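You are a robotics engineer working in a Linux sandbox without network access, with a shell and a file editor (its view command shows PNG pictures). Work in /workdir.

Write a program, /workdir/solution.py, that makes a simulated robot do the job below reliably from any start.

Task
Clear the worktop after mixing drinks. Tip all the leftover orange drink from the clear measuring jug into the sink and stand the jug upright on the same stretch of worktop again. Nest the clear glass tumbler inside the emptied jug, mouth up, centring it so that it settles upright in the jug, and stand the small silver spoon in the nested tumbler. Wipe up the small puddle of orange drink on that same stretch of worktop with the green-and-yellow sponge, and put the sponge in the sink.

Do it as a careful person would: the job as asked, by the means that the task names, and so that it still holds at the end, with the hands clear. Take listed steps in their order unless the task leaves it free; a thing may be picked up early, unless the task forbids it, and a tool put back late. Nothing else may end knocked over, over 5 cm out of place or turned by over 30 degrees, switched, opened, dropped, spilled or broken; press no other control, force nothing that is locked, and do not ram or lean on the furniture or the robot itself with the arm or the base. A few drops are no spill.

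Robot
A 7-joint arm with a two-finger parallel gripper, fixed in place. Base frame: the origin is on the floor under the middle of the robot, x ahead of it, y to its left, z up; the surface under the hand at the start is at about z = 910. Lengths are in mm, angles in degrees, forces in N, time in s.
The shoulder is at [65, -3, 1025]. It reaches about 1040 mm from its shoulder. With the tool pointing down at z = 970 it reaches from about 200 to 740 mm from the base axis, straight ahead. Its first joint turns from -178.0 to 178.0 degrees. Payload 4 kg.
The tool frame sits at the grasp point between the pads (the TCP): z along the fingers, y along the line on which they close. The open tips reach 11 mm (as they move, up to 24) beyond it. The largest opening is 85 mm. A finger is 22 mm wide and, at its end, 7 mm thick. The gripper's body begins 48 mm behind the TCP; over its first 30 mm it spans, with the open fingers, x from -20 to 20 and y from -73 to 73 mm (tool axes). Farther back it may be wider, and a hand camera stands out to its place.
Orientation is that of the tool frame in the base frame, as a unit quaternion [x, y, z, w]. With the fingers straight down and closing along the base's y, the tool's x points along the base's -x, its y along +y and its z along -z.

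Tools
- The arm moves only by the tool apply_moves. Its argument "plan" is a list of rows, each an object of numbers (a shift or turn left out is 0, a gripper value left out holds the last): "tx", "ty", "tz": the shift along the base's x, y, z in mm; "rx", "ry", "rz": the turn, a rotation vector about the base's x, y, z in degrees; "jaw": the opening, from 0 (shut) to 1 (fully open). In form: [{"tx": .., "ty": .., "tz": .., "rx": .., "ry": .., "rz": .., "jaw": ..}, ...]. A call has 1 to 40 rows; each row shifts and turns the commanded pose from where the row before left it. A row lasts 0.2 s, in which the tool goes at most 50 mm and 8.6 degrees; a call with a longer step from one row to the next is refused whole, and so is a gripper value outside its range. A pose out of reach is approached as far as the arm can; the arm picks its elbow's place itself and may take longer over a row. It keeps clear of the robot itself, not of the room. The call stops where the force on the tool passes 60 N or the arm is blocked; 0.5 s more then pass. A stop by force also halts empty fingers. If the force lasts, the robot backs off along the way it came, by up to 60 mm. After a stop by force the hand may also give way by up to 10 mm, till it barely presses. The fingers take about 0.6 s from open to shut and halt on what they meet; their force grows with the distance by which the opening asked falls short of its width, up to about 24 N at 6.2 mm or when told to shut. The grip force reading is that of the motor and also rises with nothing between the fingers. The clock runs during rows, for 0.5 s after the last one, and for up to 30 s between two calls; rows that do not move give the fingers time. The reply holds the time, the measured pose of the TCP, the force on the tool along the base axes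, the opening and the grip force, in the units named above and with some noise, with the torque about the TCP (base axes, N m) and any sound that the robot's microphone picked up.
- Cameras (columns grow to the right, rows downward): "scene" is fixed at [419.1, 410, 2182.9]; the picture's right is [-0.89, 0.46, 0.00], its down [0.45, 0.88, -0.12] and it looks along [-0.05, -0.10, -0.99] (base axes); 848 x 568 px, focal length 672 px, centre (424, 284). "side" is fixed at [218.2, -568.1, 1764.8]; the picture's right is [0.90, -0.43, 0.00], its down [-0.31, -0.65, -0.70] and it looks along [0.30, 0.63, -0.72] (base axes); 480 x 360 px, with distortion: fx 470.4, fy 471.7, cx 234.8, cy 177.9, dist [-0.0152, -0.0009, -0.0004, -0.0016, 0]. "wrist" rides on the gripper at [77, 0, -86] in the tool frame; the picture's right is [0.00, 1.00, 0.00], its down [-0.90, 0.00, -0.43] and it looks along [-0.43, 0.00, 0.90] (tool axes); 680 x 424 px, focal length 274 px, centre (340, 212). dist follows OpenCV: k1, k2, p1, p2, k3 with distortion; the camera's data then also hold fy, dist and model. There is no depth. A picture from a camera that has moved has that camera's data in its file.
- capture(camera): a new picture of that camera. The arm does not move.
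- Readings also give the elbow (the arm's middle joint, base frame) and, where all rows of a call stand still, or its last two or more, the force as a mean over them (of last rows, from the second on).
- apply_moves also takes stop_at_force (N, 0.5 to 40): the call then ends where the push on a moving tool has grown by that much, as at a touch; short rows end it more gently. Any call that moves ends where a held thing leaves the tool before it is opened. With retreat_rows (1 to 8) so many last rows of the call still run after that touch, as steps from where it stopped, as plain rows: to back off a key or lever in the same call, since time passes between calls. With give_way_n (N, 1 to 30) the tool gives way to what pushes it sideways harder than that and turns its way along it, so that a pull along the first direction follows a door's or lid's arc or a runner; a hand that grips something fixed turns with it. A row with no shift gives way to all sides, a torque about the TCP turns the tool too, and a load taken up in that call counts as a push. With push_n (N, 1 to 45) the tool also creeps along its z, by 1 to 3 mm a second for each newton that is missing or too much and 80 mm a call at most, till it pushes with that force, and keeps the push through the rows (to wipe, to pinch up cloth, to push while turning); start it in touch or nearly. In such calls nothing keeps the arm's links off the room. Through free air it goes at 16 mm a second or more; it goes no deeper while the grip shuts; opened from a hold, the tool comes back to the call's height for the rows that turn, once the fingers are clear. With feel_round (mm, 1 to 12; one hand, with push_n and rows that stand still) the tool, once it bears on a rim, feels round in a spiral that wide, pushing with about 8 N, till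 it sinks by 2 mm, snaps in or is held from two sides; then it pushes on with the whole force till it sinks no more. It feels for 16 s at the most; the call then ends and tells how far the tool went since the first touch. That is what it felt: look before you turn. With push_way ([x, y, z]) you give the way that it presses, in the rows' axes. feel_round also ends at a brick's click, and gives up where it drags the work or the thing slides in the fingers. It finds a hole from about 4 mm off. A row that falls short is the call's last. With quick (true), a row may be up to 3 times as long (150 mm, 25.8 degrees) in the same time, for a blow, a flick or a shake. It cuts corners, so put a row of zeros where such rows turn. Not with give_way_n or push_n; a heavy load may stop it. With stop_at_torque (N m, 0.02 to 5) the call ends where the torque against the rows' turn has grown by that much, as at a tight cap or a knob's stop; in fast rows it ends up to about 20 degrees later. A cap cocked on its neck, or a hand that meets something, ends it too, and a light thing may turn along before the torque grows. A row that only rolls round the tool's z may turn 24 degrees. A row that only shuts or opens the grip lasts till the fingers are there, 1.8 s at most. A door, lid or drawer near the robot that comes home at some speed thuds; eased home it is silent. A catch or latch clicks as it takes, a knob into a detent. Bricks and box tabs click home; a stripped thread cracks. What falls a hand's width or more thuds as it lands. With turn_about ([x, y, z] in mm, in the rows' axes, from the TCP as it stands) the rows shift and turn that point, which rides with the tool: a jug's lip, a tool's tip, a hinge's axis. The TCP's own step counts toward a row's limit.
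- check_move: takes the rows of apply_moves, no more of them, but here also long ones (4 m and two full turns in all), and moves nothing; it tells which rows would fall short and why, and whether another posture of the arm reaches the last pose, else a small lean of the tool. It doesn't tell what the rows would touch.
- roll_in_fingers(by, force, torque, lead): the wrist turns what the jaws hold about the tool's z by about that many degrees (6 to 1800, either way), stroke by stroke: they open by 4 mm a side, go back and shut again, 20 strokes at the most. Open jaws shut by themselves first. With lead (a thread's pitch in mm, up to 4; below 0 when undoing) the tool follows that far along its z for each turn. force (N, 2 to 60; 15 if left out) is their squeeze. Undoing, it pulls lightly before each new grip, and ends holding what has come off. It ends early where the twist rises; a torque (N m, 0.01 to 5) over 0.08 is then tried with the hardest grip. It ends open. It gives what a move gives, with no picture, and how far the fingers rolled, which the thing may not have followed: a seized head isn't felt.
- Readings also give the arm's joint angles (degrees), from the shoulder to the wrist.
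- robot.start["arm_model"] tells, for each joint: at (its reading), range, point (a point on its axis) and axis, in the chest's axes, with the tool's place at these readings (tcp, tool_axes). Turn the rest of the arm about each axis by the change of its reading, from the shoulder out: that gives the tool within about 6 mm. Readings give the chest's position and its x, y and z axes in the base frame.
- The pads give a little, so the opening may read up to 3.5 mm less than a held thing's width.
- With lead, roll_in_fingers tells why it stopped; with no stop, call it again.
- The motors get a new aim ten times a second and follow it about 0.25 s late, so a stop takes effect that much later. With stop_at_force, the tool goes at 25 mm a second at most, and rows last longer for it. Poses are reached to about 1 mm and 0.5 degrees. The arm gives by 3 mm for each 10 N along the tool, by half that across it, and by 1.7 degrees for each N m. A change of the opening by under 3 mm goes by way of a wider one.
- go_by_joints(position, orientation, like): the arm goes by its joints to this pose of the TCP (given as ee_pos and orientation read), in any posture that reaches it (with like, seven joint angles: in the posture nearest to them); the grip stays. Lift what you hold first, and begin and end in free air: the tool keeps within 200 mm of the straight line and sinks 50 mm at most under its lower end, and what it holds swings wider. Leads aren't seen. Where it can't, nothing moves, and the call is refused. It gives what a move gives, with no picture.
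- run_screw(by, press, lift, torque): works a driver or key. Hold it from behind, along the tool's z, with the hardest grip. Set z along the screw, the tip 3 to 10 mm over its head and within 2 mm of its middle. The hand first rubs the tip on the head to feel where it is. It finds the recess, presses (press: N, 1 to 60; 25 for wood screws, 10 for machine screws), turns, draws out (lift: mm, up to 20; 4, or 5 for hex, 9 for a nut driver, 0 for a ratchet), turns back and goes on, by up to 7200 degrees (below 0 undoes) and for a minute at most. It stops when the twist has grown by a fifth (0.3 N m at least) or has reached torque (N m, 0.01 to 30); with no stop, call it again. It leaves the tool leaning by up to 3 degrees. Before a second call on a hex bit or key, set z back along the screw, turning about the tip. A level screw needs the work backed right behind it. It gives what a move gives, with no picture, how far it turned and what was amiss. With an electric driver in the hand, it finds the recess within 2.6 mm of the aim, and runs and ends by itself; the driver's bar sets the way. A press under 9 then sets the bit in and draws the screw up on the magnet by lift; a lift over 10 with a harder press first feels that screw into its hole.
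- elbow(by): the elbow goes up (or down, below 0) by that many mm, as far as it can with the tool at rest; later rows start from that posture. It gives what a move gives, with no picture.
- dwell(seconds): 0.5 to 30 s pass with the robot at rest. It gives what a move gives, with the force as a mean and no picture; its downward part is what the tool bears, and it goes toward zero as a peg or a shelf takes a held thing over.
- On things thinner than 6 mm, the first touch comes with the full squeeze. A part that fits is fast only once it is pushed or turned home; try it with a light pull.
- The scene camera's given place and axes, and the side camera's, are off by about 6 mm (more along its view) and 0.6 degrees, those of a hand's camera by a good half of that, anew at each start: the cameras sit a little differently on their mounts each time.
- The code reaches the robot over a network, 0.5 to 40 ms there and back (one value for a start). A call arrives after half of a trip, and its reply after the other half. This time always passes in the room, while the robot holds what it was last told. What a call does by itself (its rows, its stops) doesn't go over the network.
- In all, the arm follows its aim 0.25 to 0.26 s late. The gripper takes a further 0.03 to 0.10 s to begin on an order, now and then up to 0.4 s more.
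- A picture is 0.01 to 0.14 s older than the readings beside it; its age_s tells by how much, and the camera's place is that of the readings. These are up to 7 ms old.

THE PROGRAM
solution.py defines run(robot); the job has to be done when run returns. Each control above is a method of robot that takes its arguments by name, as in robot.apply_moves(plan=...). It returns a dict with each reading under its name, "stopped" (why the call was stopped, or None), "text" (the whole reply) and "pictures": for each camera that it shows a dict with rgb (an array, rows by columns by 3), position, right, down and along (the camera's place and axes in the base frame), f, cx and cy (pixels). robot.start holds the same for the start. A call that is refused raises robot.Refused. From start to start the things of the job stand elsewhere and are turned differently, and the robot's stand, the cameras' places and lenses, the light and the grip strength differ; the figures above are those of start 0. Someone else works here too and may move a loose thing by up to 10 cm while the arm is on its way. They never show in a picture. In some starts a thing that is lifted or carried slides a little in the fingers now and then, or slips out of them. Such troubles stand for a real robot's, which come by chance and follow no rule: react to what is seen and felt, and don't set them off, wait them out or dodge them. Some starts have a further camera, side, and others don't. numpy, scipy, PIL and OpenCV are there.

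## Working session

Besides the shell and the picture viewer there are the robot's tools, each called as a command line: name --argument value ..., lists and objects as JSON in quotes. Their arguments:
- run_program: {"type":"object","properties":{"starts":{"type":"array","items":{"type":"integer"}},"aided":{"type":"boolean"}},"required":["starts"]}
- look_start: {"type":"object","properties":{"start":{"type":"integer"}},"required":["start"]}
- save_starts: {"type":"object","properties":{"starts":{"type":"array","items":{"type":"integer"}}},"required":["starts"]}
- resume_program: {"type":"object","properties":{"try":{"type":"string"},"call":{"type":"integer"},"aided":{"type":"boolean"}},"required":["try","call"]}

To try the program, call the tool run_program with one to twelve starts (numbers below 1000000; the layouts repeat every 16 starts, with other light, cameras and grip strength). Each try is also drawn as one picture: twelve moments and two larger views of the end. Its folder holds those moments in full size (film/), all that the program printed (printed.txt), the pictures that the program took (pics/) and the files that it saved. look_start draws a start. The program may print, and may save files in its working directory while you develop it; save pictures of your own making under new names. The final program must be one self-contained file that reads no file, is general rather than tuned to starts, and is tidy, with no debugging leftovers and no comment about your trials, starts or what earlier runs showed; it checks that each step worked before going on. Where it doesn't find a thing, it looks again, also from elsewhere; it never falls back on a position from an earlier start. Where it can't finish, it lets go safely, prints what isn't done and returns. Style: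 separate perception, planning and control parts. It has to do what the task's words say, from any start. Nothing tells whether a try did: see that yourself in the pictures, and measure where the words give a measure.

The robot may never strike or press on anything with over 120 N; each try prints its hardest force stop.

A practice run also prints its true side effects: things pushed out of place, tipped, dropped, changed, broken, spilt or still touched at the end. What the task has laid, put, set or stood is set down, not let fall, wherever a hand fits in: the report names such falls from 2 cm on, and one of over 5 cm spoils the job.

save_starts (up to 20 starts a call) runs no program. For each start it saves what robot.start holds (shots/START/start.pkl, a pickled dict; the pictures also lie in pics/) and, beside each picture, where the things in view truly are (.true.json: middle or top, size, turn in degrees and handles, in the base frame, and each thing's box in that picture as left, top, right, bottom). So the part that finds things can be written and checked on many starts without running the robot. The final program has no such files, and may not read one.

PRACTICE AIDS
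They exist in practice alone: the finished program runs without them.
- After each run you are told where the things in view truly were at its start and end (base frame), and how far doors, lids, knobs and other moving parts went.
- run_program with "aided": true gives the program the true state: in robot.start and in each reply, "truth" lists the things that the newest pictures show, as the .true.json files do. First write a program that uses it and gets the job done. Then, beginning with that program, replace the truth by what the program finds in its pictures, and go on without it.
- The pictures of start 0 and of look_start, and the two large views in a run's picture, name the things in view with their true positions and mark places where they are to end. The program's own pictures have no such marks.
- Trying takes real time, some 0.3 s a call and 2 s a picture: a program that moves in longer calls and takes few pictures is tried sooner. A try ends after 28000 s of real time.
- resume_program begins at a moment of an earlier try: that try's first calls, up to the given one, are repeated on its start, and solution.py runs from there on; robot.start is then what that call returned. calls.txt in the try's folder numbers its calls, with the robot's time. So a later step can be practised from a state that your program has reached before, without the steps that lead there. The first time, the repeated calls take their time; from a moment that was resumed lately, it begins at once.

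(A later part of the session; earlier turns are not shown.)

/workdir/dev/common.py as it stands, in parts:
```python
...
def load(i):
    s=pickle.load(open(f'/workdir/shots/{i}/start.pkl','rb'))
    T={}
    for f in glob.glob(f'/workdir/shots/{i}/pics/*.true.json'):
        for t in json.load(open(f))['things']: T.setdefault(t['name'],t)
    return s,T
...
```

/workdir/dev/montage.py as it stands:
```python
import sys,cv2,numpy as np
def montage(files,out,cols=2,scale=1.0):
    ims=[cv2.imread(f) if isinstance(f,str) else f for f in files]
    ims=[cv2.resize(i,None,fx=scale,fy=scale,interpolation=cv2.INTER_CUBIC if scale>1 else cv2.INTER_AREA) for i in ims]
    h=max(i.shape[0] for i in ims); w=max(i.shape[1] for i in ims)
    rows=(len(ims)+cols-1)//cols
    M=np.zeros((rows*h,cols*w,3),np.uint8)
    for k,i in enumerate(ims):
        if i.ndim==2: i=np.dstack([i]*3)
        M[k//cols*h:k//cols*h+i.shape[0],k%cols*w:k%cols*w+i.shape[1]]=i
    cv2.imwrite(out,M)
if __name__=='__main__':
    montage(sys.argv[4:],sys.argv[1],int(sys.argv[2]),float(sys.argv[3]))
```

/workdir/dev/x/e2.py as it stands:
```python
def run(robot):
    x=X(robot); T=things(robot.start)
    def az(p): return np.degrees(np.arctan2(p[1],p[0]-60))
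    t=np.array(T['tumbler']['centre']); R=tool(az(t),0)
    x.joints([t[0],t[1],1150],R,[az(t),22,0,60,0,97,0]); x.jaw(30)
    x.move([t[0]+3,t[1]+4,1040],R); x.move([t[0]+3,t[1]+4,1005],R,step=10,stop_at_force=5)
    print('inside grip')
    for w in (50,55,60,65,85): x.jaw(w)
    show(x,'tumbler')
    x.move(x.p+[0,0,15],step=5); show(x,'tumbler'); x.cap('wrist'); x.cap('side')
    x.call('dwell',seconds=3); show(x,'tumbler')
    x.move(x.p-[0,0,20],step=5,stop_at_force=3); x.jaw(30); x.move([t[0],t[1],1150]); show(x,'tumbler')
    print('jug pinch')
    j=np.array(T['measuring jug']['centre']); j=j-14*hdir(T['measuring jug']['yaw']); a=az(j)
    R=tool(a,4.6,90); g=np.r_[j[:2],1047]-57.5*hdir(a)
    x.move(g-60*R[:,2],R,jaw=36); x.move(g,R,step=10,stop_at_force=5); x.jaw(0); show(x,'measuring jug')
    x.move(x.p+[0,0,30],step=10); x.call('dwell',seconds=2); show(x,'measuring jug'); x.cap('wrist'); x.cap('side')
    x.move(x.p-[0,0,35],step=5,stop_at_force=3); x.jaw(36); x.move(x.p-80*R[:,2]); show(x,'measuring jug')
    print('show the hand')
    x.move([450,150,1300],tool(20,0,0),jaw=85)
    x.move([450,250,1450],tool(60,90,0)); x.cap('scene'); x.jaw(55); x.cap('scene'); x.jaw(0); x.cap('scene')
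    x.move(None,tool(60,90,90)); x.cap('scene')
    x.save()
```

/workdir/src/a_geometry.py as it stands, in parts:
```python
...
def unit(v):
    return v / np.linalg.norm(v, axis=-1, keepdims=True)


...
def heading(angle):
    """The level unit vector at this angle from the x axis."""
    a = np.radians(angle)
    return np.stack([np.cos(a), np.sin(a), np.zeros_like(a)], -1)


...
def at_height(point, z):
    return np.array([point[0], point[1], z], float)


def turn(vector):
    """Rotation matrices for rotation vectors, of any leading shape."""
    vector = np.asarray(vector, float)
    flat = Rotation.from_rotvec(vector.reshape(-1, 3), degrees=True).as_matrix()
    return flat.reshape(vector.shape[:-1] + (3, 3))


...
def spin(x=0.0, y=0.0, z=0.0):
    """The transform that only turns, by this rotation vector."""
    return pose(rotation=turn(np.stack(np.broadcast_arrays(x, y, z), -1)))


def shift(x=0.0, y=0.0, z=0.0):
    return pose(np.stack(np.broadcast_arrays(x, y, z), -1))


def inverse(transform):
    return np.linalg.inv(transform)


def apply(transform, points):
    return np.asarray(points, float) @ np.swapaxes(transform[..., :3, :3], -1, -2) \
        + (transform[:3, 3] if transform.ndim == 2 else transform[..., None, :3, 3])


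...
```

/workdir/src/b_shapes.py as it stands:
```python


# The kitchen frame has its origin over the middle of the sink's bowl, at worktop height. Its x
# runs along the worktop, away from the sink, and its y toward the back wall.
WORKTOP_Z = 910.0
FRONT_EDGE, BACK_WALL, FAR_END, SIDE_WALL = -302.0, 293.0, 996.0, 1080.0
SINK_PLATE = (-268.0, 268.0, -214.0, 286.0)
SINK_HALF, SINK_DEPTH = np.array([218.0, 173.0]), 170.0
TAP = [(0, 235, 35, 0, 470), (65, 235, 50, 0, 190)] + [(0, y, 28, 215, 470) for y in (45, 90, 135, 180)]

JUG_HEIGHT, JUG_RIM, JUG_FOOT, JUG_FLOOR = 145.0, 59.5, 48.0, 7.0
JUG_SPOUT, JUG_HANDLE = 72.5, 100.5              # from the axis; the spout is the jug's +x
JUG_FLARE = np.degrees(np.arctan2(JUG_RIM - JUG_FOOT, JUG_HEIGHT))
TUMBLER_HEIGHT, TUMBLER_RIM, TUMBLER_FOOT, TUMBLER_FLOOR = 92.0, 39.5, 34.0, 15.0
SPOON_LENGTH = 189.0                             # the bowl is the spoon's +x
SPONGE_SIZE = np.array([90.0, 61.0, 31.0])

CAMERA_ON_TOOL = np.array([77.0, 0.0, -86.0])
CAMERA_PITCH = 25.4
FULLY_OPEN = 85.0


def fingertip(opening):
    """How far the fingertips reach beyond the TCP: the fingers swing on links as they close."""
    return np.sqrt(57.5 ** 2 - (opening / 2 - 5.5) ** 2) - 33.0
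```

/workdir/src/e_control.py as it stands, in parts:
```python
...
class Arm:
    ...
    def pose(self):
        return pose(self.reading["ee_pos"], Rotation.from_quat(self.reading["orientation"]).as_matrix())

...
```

```bash
cd /workdir; cat > src/c1_views.py <<'EOF'


# =============================================================================================
# Perception
# =============================================================================================

def blur(image, sigma):
    return cv2.GaussianBlur(image, (0, 0), sigma)


def blur_where(image, where, sigma):
    """A blur that takes in only the pixels `where`."""
    weight = where.astype(np.float32)
    if image.ndim == 3:
        return blur(image * weight[..., None], sigma) / (blur(weight, sigma)[..., None] + 1e-4)
    return blur(image * weight, sigma) / (blur(weight, sigma) + 1e-4)


def shrink(mask, pixels):
    disc = cv2.getStructuringElement(cv2.MORPH_ELLIPSE, (2 * pixels + 1,) * 2)
    return cv2.erode(mask.astype(np.uint8), disc, borderValue=0) > 0


@dataclass
class Grid:
    """A level raster: columns run along a frame's x, rows along its y."""
    frame: np.ndarray
    xs: np.ndarray
    ys: np.ndarray

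    @classmethod
    def over(cls, frame, x_range, y_range, cell):
        return cls(frame, np.arange(*x_range, cell), np.arange(*y_range, cell))

    @classmethod
    def around(cls, centre, half, cell):
        return cls.over(pose(at_height(centre, 0)), (-half, half + cell / 2), (-half, half + cell / 2), cell)

    @property
    def cell(self):
        return self.xs[1] - self.xs[0]

    def place(self, column, row, z):
        column, row = np.broadcast_arrays(column, row)
        points = apply(self.frame, np.stack([self.xs[0] + column * self.cell, self.ys[0] + row * self.cell,
                                             0.0 * row], -1))
        points[..., 2] = z
        return points

    def index(self, points):
        """Column and row, not rounded."""
        return (apply(inverse(self.frame), points)[..., :2] - [self.xs[0], self.ys[0]]) / self.cell

    def points(self, z):
        return self.place(np.arange(len(self.xs)), np.arange(len(self.ys))[:, None], z)


class View:
    """One picture and its camera. `fix` corrects the camera's given place, in its own frame."""

    def __init__(self, picture, opening=None, fix=np.eye(4)):
        self.rgb = np.asarray(picture["rgb"], np.float32)
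        self.given = pose(picture["position"], np.stack([picture[k] for k in ("right", "down", "along")], 1))
        self.focal, self.centre = picture["f"], np.array([picture["cx"], picture["cy"]]) - 0.5
        self.fix = fix
        self.on_wrist = opening is not None
        self.clear = np.ones(self.rgb.shape[:2], np.uint8)
        if self.on_wrist:
            self.blank_fingers(opening)

    @property
    def camera(self):
        return self.given @ self.fix

    @property
    def place(self):
        return self.camera[:3, 3]

    def blank_fingers(self, opening):
        tip, half = fingertip(opening), opening / 2
        parts = [(11, [(half, tip), (half + 8, tip), (half, tip - 40), (half + 9, tip - 40)]),
                 (19, [(half, tip - 42), (half + 10, tip - 42), (half - 4, tip - 55), (8, -72), (40, -72)]),
                 (12, [(half, tip - 40), (half + 31, tip - 45), (70, -72), (30, -72)]),
                 (19, [(0, -48), (20, -48), (0, -72), (20, -72)])]
        mount = pose(CAMERA_ON_TOOL) @ spin(y=-CAMERA_PITCH) @ spin(z=90.0)
        for (width, outline), side in itertools.product(parts, (-1, 1)):
            corners = apply(inverse(mount), [(x, side * y, z) for y, z in outline for x in (-width, width)])
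            pixels = self.centre + self.focal * corners[:, :2] / corners[:, 2:]
            cv2.fillConvexPoly(self.clear, cv2.convexHull(pixels.astype(np.int32)), 0)
        self.clear = cv2.erode(self.clear, np.ones((25, 25), np.uint8))

    def project(self, points):
        local = apply(inverse(self.camera), points)
        depth = local[..., 2:]
        return np.where(depth > 5.0, self.centre + self.focal * local[..., :2] / np.maximum(depth, 5.0), -1e3)

    def lift(self, pixels, z, fix=None):
        """Where the rays through these pixels meet the level z."""
        camera = self.camera if fix is None else self.given @ fix
        flat = (np.asarray(pixels, float) - self.centre) / self.focal
        rays = flat @ camera[:3, :2].T + camera[:3, 2]
        return camera[:3, 3] + rays * (z - camera[2, 3]) / rays[..., 2:]

    def flatten(self, grid, z, image=None, steepest=62.0):
        """The picture as it would lie on the level z, and where it can be trusted."""
        points = grid.points(z)
        pixels = self.project(points).astype(np.float32)
        flat = cv2.remap(self.rgb if image is None else image, pixels, None, cv2.INTER_LINEAR,
                         borderMode=cv2.BORDER_REPLICATE)
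        seen = cv2.remap(self.clear, pixels, None, cv2.INTER_NEAREST) > 0
        return flat, seen & (unit(self.place - points)[..., 2] > np.cos(np.radians(steepest)))


def log_grey(rgb):
    return np.log(rgb.mean(-1) + 12.0)


def grain(flat, seen, fine=0.7, coarse=6.0):
    """The stone's speckle, free of shading and exposure."""
    grey = log_grey(flat)
    return np.where(seen, blur_where(grey, seen, fine) - blur_where(grey, seen, coarse), 0).astype(np.float32)


def summit(scores):
    """Column, row and value of the highest score, to a fraction of a cell."""
    row, column = np.unravel_index(np.argmax(scores), scores.shape)

    def refine(line, k):
        if not 0 < k < len(line) - 1:
            return float(k)
        return k + 0.5 * (line[k - 1] - line[k + 1]) / min(line[k - 1] - 2 * line[k] + line[k + 1], -1e-9)

    return refine(scores[row], column), refine(scores[:, column], row), float(scores[row, column])


def match_speckle(a, b, grid, z, reach, size=18):
    """Pixels of two views that show the same patches of the worktop, at most `reach` mm apart."""
    layers = []
    for view in (a, b):
        flat, seen = view.flatten(grid, z, steepest=55.0)
        layers += [grain(flat, seen), seen]
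    grain_a, seen_a, grain_b, seen_b = layers
    slack = int(np.ceil(reach / grid.cell))
    edge, pairs = size + slack, []
    for row in range(edge, len(grid.ys) - edge, 2 * size):
        for column in range(edge, len(grid.xs) - edge, 2 * size):
            inner = np.s_[row - size:row + size + 1, column - size:column + size + 1]
            outer = np.s_[row - edge:row + edge + 1, column - edge:column + edge + 1]
            if seen_a[inner].all() and seen_b[outer].mean() > 0.9 and grain_a[inner].std() > 0.07:
                x, y, likeness = summit(cv2.matchTemplate(grain_b[outer], grain_a[inner], cv2.TM_CCOEFF_NORMED))
                if likeness > 0.55 and max(abs(x - slack), abs(y - slack)) < slack - 0.5:
                    pairs.append((column, row, column + x - slack, row + y - slack))
    pairs = np.reshape(pairs, (-1, 4))
    return a.project(grid.place(*pairs.T[:2], z)), b.project(grid.place(*pairs.T[2:], z))


def small_move(x):
    return pose(x[:3], turn(x[3:6]))


def calibrate_wrist(views, kitchen):
    """The error of the hand camera's mount, and the worktop's height: those that make the stone's
    speckle lie in the same place in all the views."""
    grid = Grid.over(kitchen, (SINK_PLATE[1], FAR_END), (FRONT_EDGE, BACK_WALL), 1.4)
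    x = np.zeros(7)
    for reach in (26.0, 4.0):
        matches = [(a, b, *match_speckle(a, b, grid, kitchen[2, 3] + x[6], reach))
                   for a, b in itertools.combinations(views, 2)]

        def misfit(x):
            fix, z = small_move(x), kitchen[2, 3] + x[6]
            gaps = [(a.lift(pa, z, fix) - b.lift(pb, z, fix))[:, :2].ravel() for a, b, pa, pb in matches]
            return np.concatenate(gaps + [0.3 * x / [4, 4, 4, 0.5, 0.5, 0.5, 5]])

        for scale in (3.0, 0.4):
            x = optimize.least_squares(misfit, x, loss="cauchy", f_scale=scale).x
        for view in views:
            view.fix = small_move(x)
    DEBUG('wrist', x.round(2), len(misfit(x)) // 2, np.median(np.abs(misfit(x))).round(2))
    return small_move(x), kitchen[2, 3] + x[6]


def calibrate_scene(scene, views, kitchen):
    """The error of the fixed camera's place, from the calibrated hand camera's views."""
    grid, z = Grid.over(kitchen, (SINK_PLATE[1], FAR_END), (FRONT_EDGE, BACK_WALL), 2.2), kitchen[2, 3]
    x = np.zeros(6)
    for reach in (45.0, 7.0):
        matches = [(view, *match_speckle(view, scene, grid, z, reach, size=14)) for view in views]
        places = np.concatenate([view.lift(pixels, z) for view, pixels, _ in matches])
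        pixels = np.concatenate([pixels for _, _, pixels in matches])

        def misfit(x):
            gaps = (scene.lift(pixels, z, small_move(x)) - places)[:, :2].ravel()
            return np.concatenate([gaps, 0.5 * x / [6, 6, 12, 0.6, 0.6, 0.6]])

        for scale in (10.0, 0.8):
            x = optimize.least_squares(misfit, x, loss="cauchy", f_scale=scale).x
        scene.fix = small_move(x)
    DEBUG('scene', x.round(2), len(places), np.median(np.abs(misfit(x))).round(2))
    return scene.fix
EOF
cat > dev/lib.py <<'EOF'
import sys,pickle,glob,time,os,json
sys.path.insert(0,'/workdir/dev')
from montage import montage
def DEBUG(*a): print('   #',*a)
for _f in sorted(glob.glob('/workdir/src/[a-e]*.py')): exec(compile(open(_f).read(),_f,'exec'))
np.set_printoptions(precision=1,suppress=True,linewidth=170)
def things(rep): return {a['name']:a for a in rep.get('truth') or []}
def trueK(T):
    sk=T['sink bowl inside']; return pose(at_height(sk['top'],910))@spin(z=sk['yaw'])
def loadlog(d):
    L=pickle.load(open(glob.glob(f'/workdir/runs/{d}*/log.pkl')[0],'rb')); w=85; V=[]; T={}
    for i,(n,k,r) in enumerate(L):
        w=r.get('grip_width',w); T={**T,**things(r)}
        for c,p in r.get('pictures',{}).items():
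            if c=='side': continue
            v=View(p,min(w,85) if c=='wrist' else None); v.T=T; v.call=i; v.opening=w; V.append(v)
    return L,V
def u8(x): return np.clip(x,0,255).astype(np.uint8)
def bgr(x): return u8(x)[::-1,:,::-1]
EOF
cat > dev/t1.py <<'EOF'
from lib import *
L,V=loadlog('004'); K=trueK(V[0].T); W=[v for v in V if v.on_wrist][1:8]; S=[v for v in V if not v.on_wrist]
t=time.time(); fix,z=calibrate_wrist(W,K); print(time.time()-t,z)
calibrate_wrist(W[1:5],K);calibrate_wrist([W[1],W[3],W[5]],K); calibrate_wrist(W,K)
K[2,3]=z; calibrate_scene(S[0],W,K); calibrate_scene(S[1],W,K)
g=Grid.over(K,(-320,1120),(-360,360),1.0)
F=[v.flatten(g,z) for v in W+S[1:]]
A=np.stack([np.where(s[...,None],f,np.nan) for f,s in F]); M=np.nan_to_num(np.nanmedian(A,0))
M=u8(M).copy()
for x in range(-300,1101,100): cv2.line(M,(x+320,0),(x+320,25),(255,0,0),1);  cv2.line(M,(x+320,350),(x+320,370),(255,0,0),1)
for y in range(-300,301,100): cv2.line(M,(310,y+360),(330,y+360),(255,0,0),1)
x0,x1,y0,y1=SINK_PLATE; cv2.rectangle(M,(int(x0)+320,int(y0)+360),(int(x1)+320,int(y1)+360),(0,255,0),1)
cv2.rectangle(M,(0,int(FRONT_EDGE)+360),(int(FAR_END)+320,int(BACK_WALL)+360),(0,255,255),1)
cv2.imwrite('../view/a.png',bgr(M))
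v=[v for v in V if v.on_wrist][-1]
cv2.imwrite('../view/b.png',cv2.resize(u8(v.rgb*(0.6+0.6*v.clear[...,None]))[...,::-1],None,fx=2,fy=2,interpolation=cv2.INTER_CUBIC))
EOF
cd dev; python3 t1.py 2>&1 | grep -v -i warn
```

```text
  A=np.stack([np.where(s[...,None],f,np.nan) for f,s in F]); M=np.nan_to_num(np.nanmedian(A,0))
   # wrist [-1.6 -0.7  6.5 -0.1  0.1 -0.2  0.2] 404 0.14
2.960871458053589 910.1994424989713
   # wrist [-2.  -0.7  2.9 -0.1  0.1 -0.3  3.9] 151 0.16
   # wrist [-1.5 -2.8  6.2 -0.1  0.1 -0.  -3.3] 50 0.12
   # wrist [-1.6 -0.7  6.5 -0.1  0.1 -0.2  0.2] 404 0.14
   # scene [-2.8  4.  12.9  0.3 -0.2  0. ] 158 0.11
   # scene [-2.8  4.1 12.9  0.3 -0.2  0. ] 154 0.12
```

View /workdir/view/a.png

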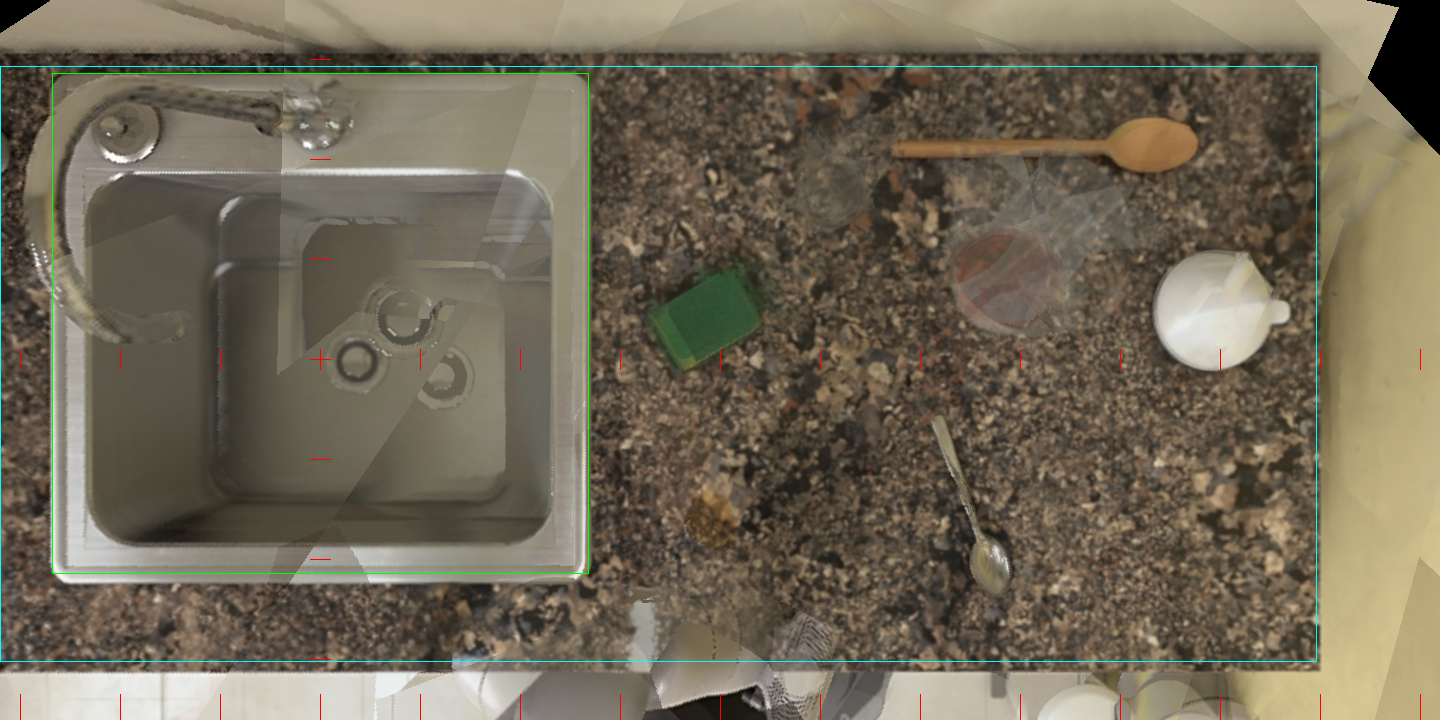

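View /workdir/view/b.png

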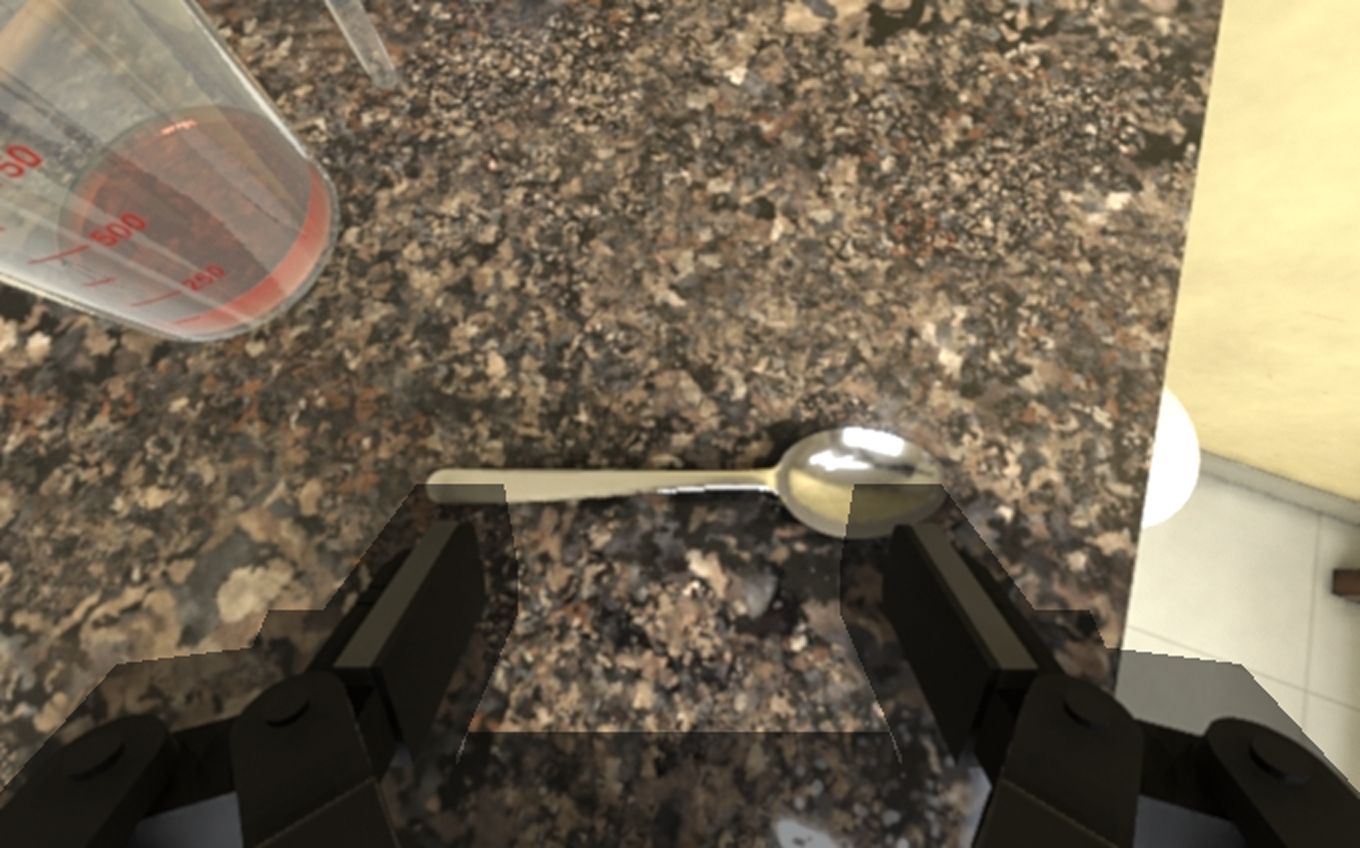

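```bash
cd /workdir; sed -i 's/^FRONT_EDGE.*/FRONT_EDGE, BACK_WALL, FAR_END, SIDE_WALL = -311.0, 304.0, 1000.0, 1068.0/; s/^SINK_PLATE.*/SINK_PLATE = (-268.0, 268.0, -223.0, 286.0)/' src/b_shapes.py; sed -i 's/(19, \[(0, -48), (20, -48), (0, -72), (20, -72)\])/(19, [(0, -58), (20, -58), (0, -72), (20, -72)])/' src/c1_views.py; cat > dev/t2.py <<'EOF'
from lib import *
ims=[];J=[]
for d,sel in (('004',[2,4,5,6,7,8]),('002',[11,12,13])):
    L,V=loadlog(d); K=trueK(V[0].T); W=[v for v in V if v.on_wrist]
    fix,z=calibrate_wrist(W[1:8] if d=='004' else W[1:],K)
    for v in W: v.fix=fix
    sp=V[0].T['spoon']; F=pose(at_height(sp['centre'],910))@spin(z=sp['yaw'])
    g=Grid.over(F,(-110,110),(-28,28),0.28)
    for k in sel:
        f,s=W[k].flatten(g,918); f=u8(f*1.2).copy(); c=apply(inverse(F),W[k].place)
        for x in range(-100,101,20): cv2.line(f,(int((x+110)/.28),0),(int((x+110)/.28),14),(255,0,0),1)
        for x in range(0,786,8): cv2.line(f,(x,100),(x+1,100),(0,255,255),1)
        f=bgr(f).copy(); cv2.putText(f,str(c.round()),(5,20),0,0.6,(0,255,255),1); ims.append(f)
    if d=='002':
        j=V[0].T['measuring jug']; F=pose(at_height(j['centre'],910))@spin(z=j['yaw']+180)@shift(14)
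        for k,zz in ((5,1055),(6,1055),(3,1055),(5,925)):
            g=Grid.over(F,(-120,90),(-80,80),0.4); f,s=W[k].flatten(g,zz); f=u8(f*1.3).copy()
            for a in range(0,360,6): cv2.circle(f,tuple(np.round(g.index(apply(F,(59.5 if zz>1000 else 48)*heading(a)))).astype(int)),1,(255,0,0),-1)
            for x in range(-120,90,10): cv2.line(f,(int((x+120)/.4),195),(int((x+120)/.4),205),(0,255,255),1)
            J.append(bgr(f))
montage(ims,'../view/a.png',2); montage(J,'../view/b.png',2)
EOF
cd dev; python3 t2.py
```

```text
   # wrist [-1.5 -0.7  6.4 -0.1  0.1 -0.2  0.3] 513 0.14Traceback (most recent call last):
  File "/workdir/dev/t2.py", line 4, in <module>
    L,V=loadlog(d); K=trueK(V[0].T); W=[v for v in V if v.on_wrist]
        ~~~~~~~^^^
  File "/workdir/dev/lib.py", line 12, in loadlog
    for i,(n,k,r) in enumerate(L):
          ^^^^^^^
ValueError: not enough values to unpack (expected 3, got 2)
```

View /workdir/view/a.png

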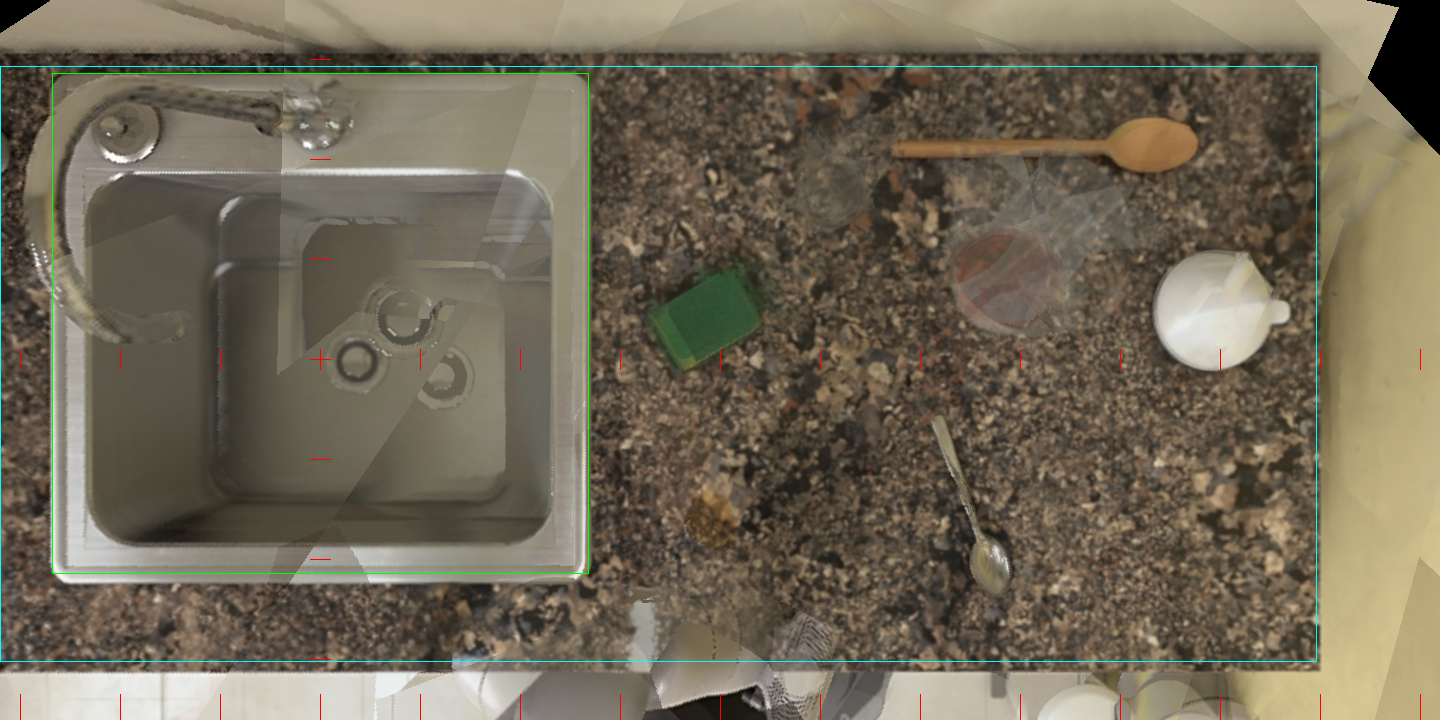

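View /workdir/view/b.png

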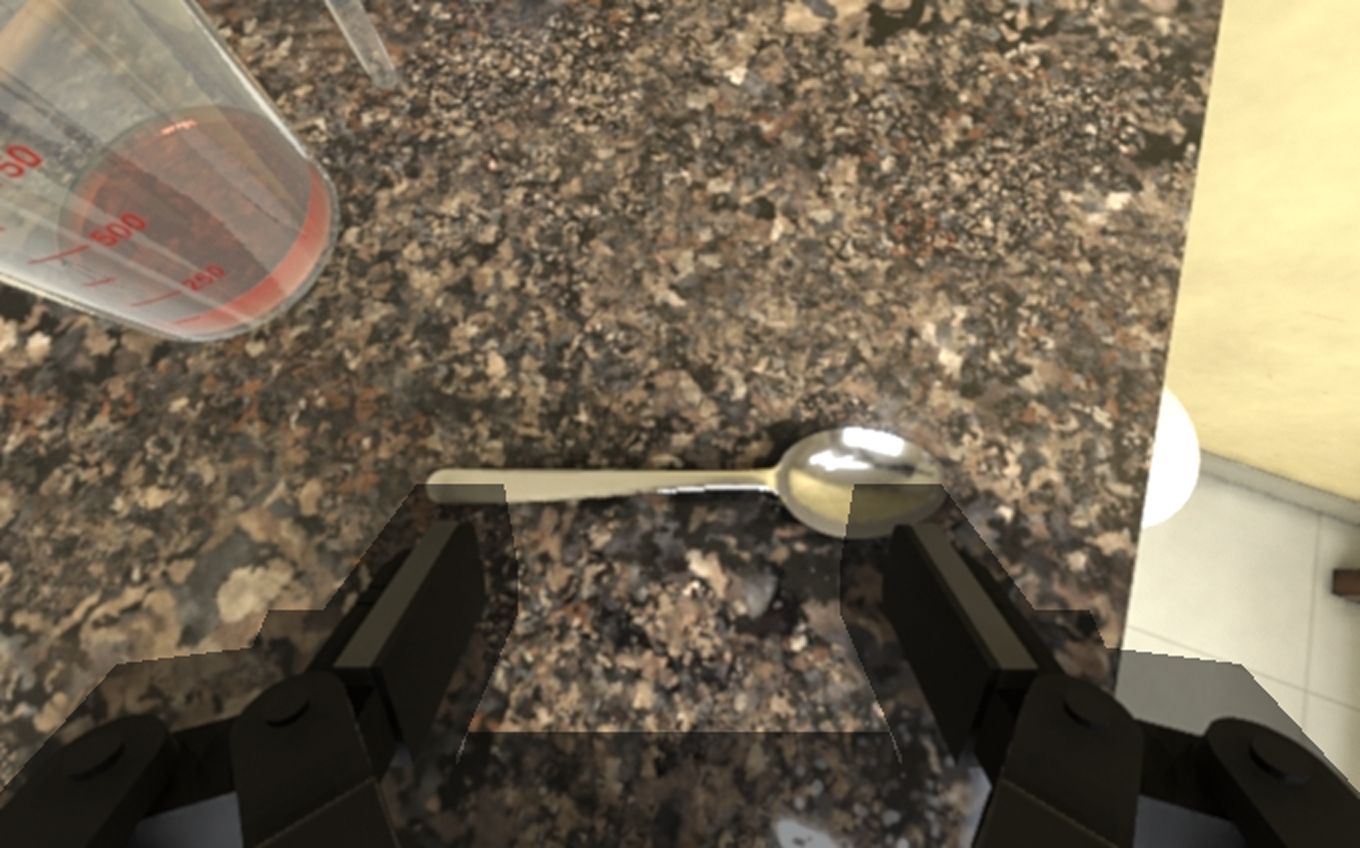

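```bash
cd /workdir/dev; sed -i 's/for i,(n,k,r) in enumerate(L):/for i,(*_,r) in enumerate(L):/' lib.py; python3 t2.py && python3 -c "
from montage import *
a=cv2.imread('../view/a.png'); b=cv2.imread('../view/b.png'); b=cv2.resize(b,None,fx=a.shape[1]/b.shape[1]*0.7,fy=a.shape[1]/b.shape[1]*0.7); b=cv2.copyMakeBorder(b,0,0,0,a.shape[1]-b.shape[1],0); cv2.imwrite('../view/c.png',np.vstack([a,b]))"
```

```text
   # wrist [-1.5 -0.7  6.4 -0.1  0.1 -0.2  0.3] 513 0.14
   # wrist [-1.4 -0.3  0.1 -0.1  0.2 -0.1  0.7] 2109 0.19
```

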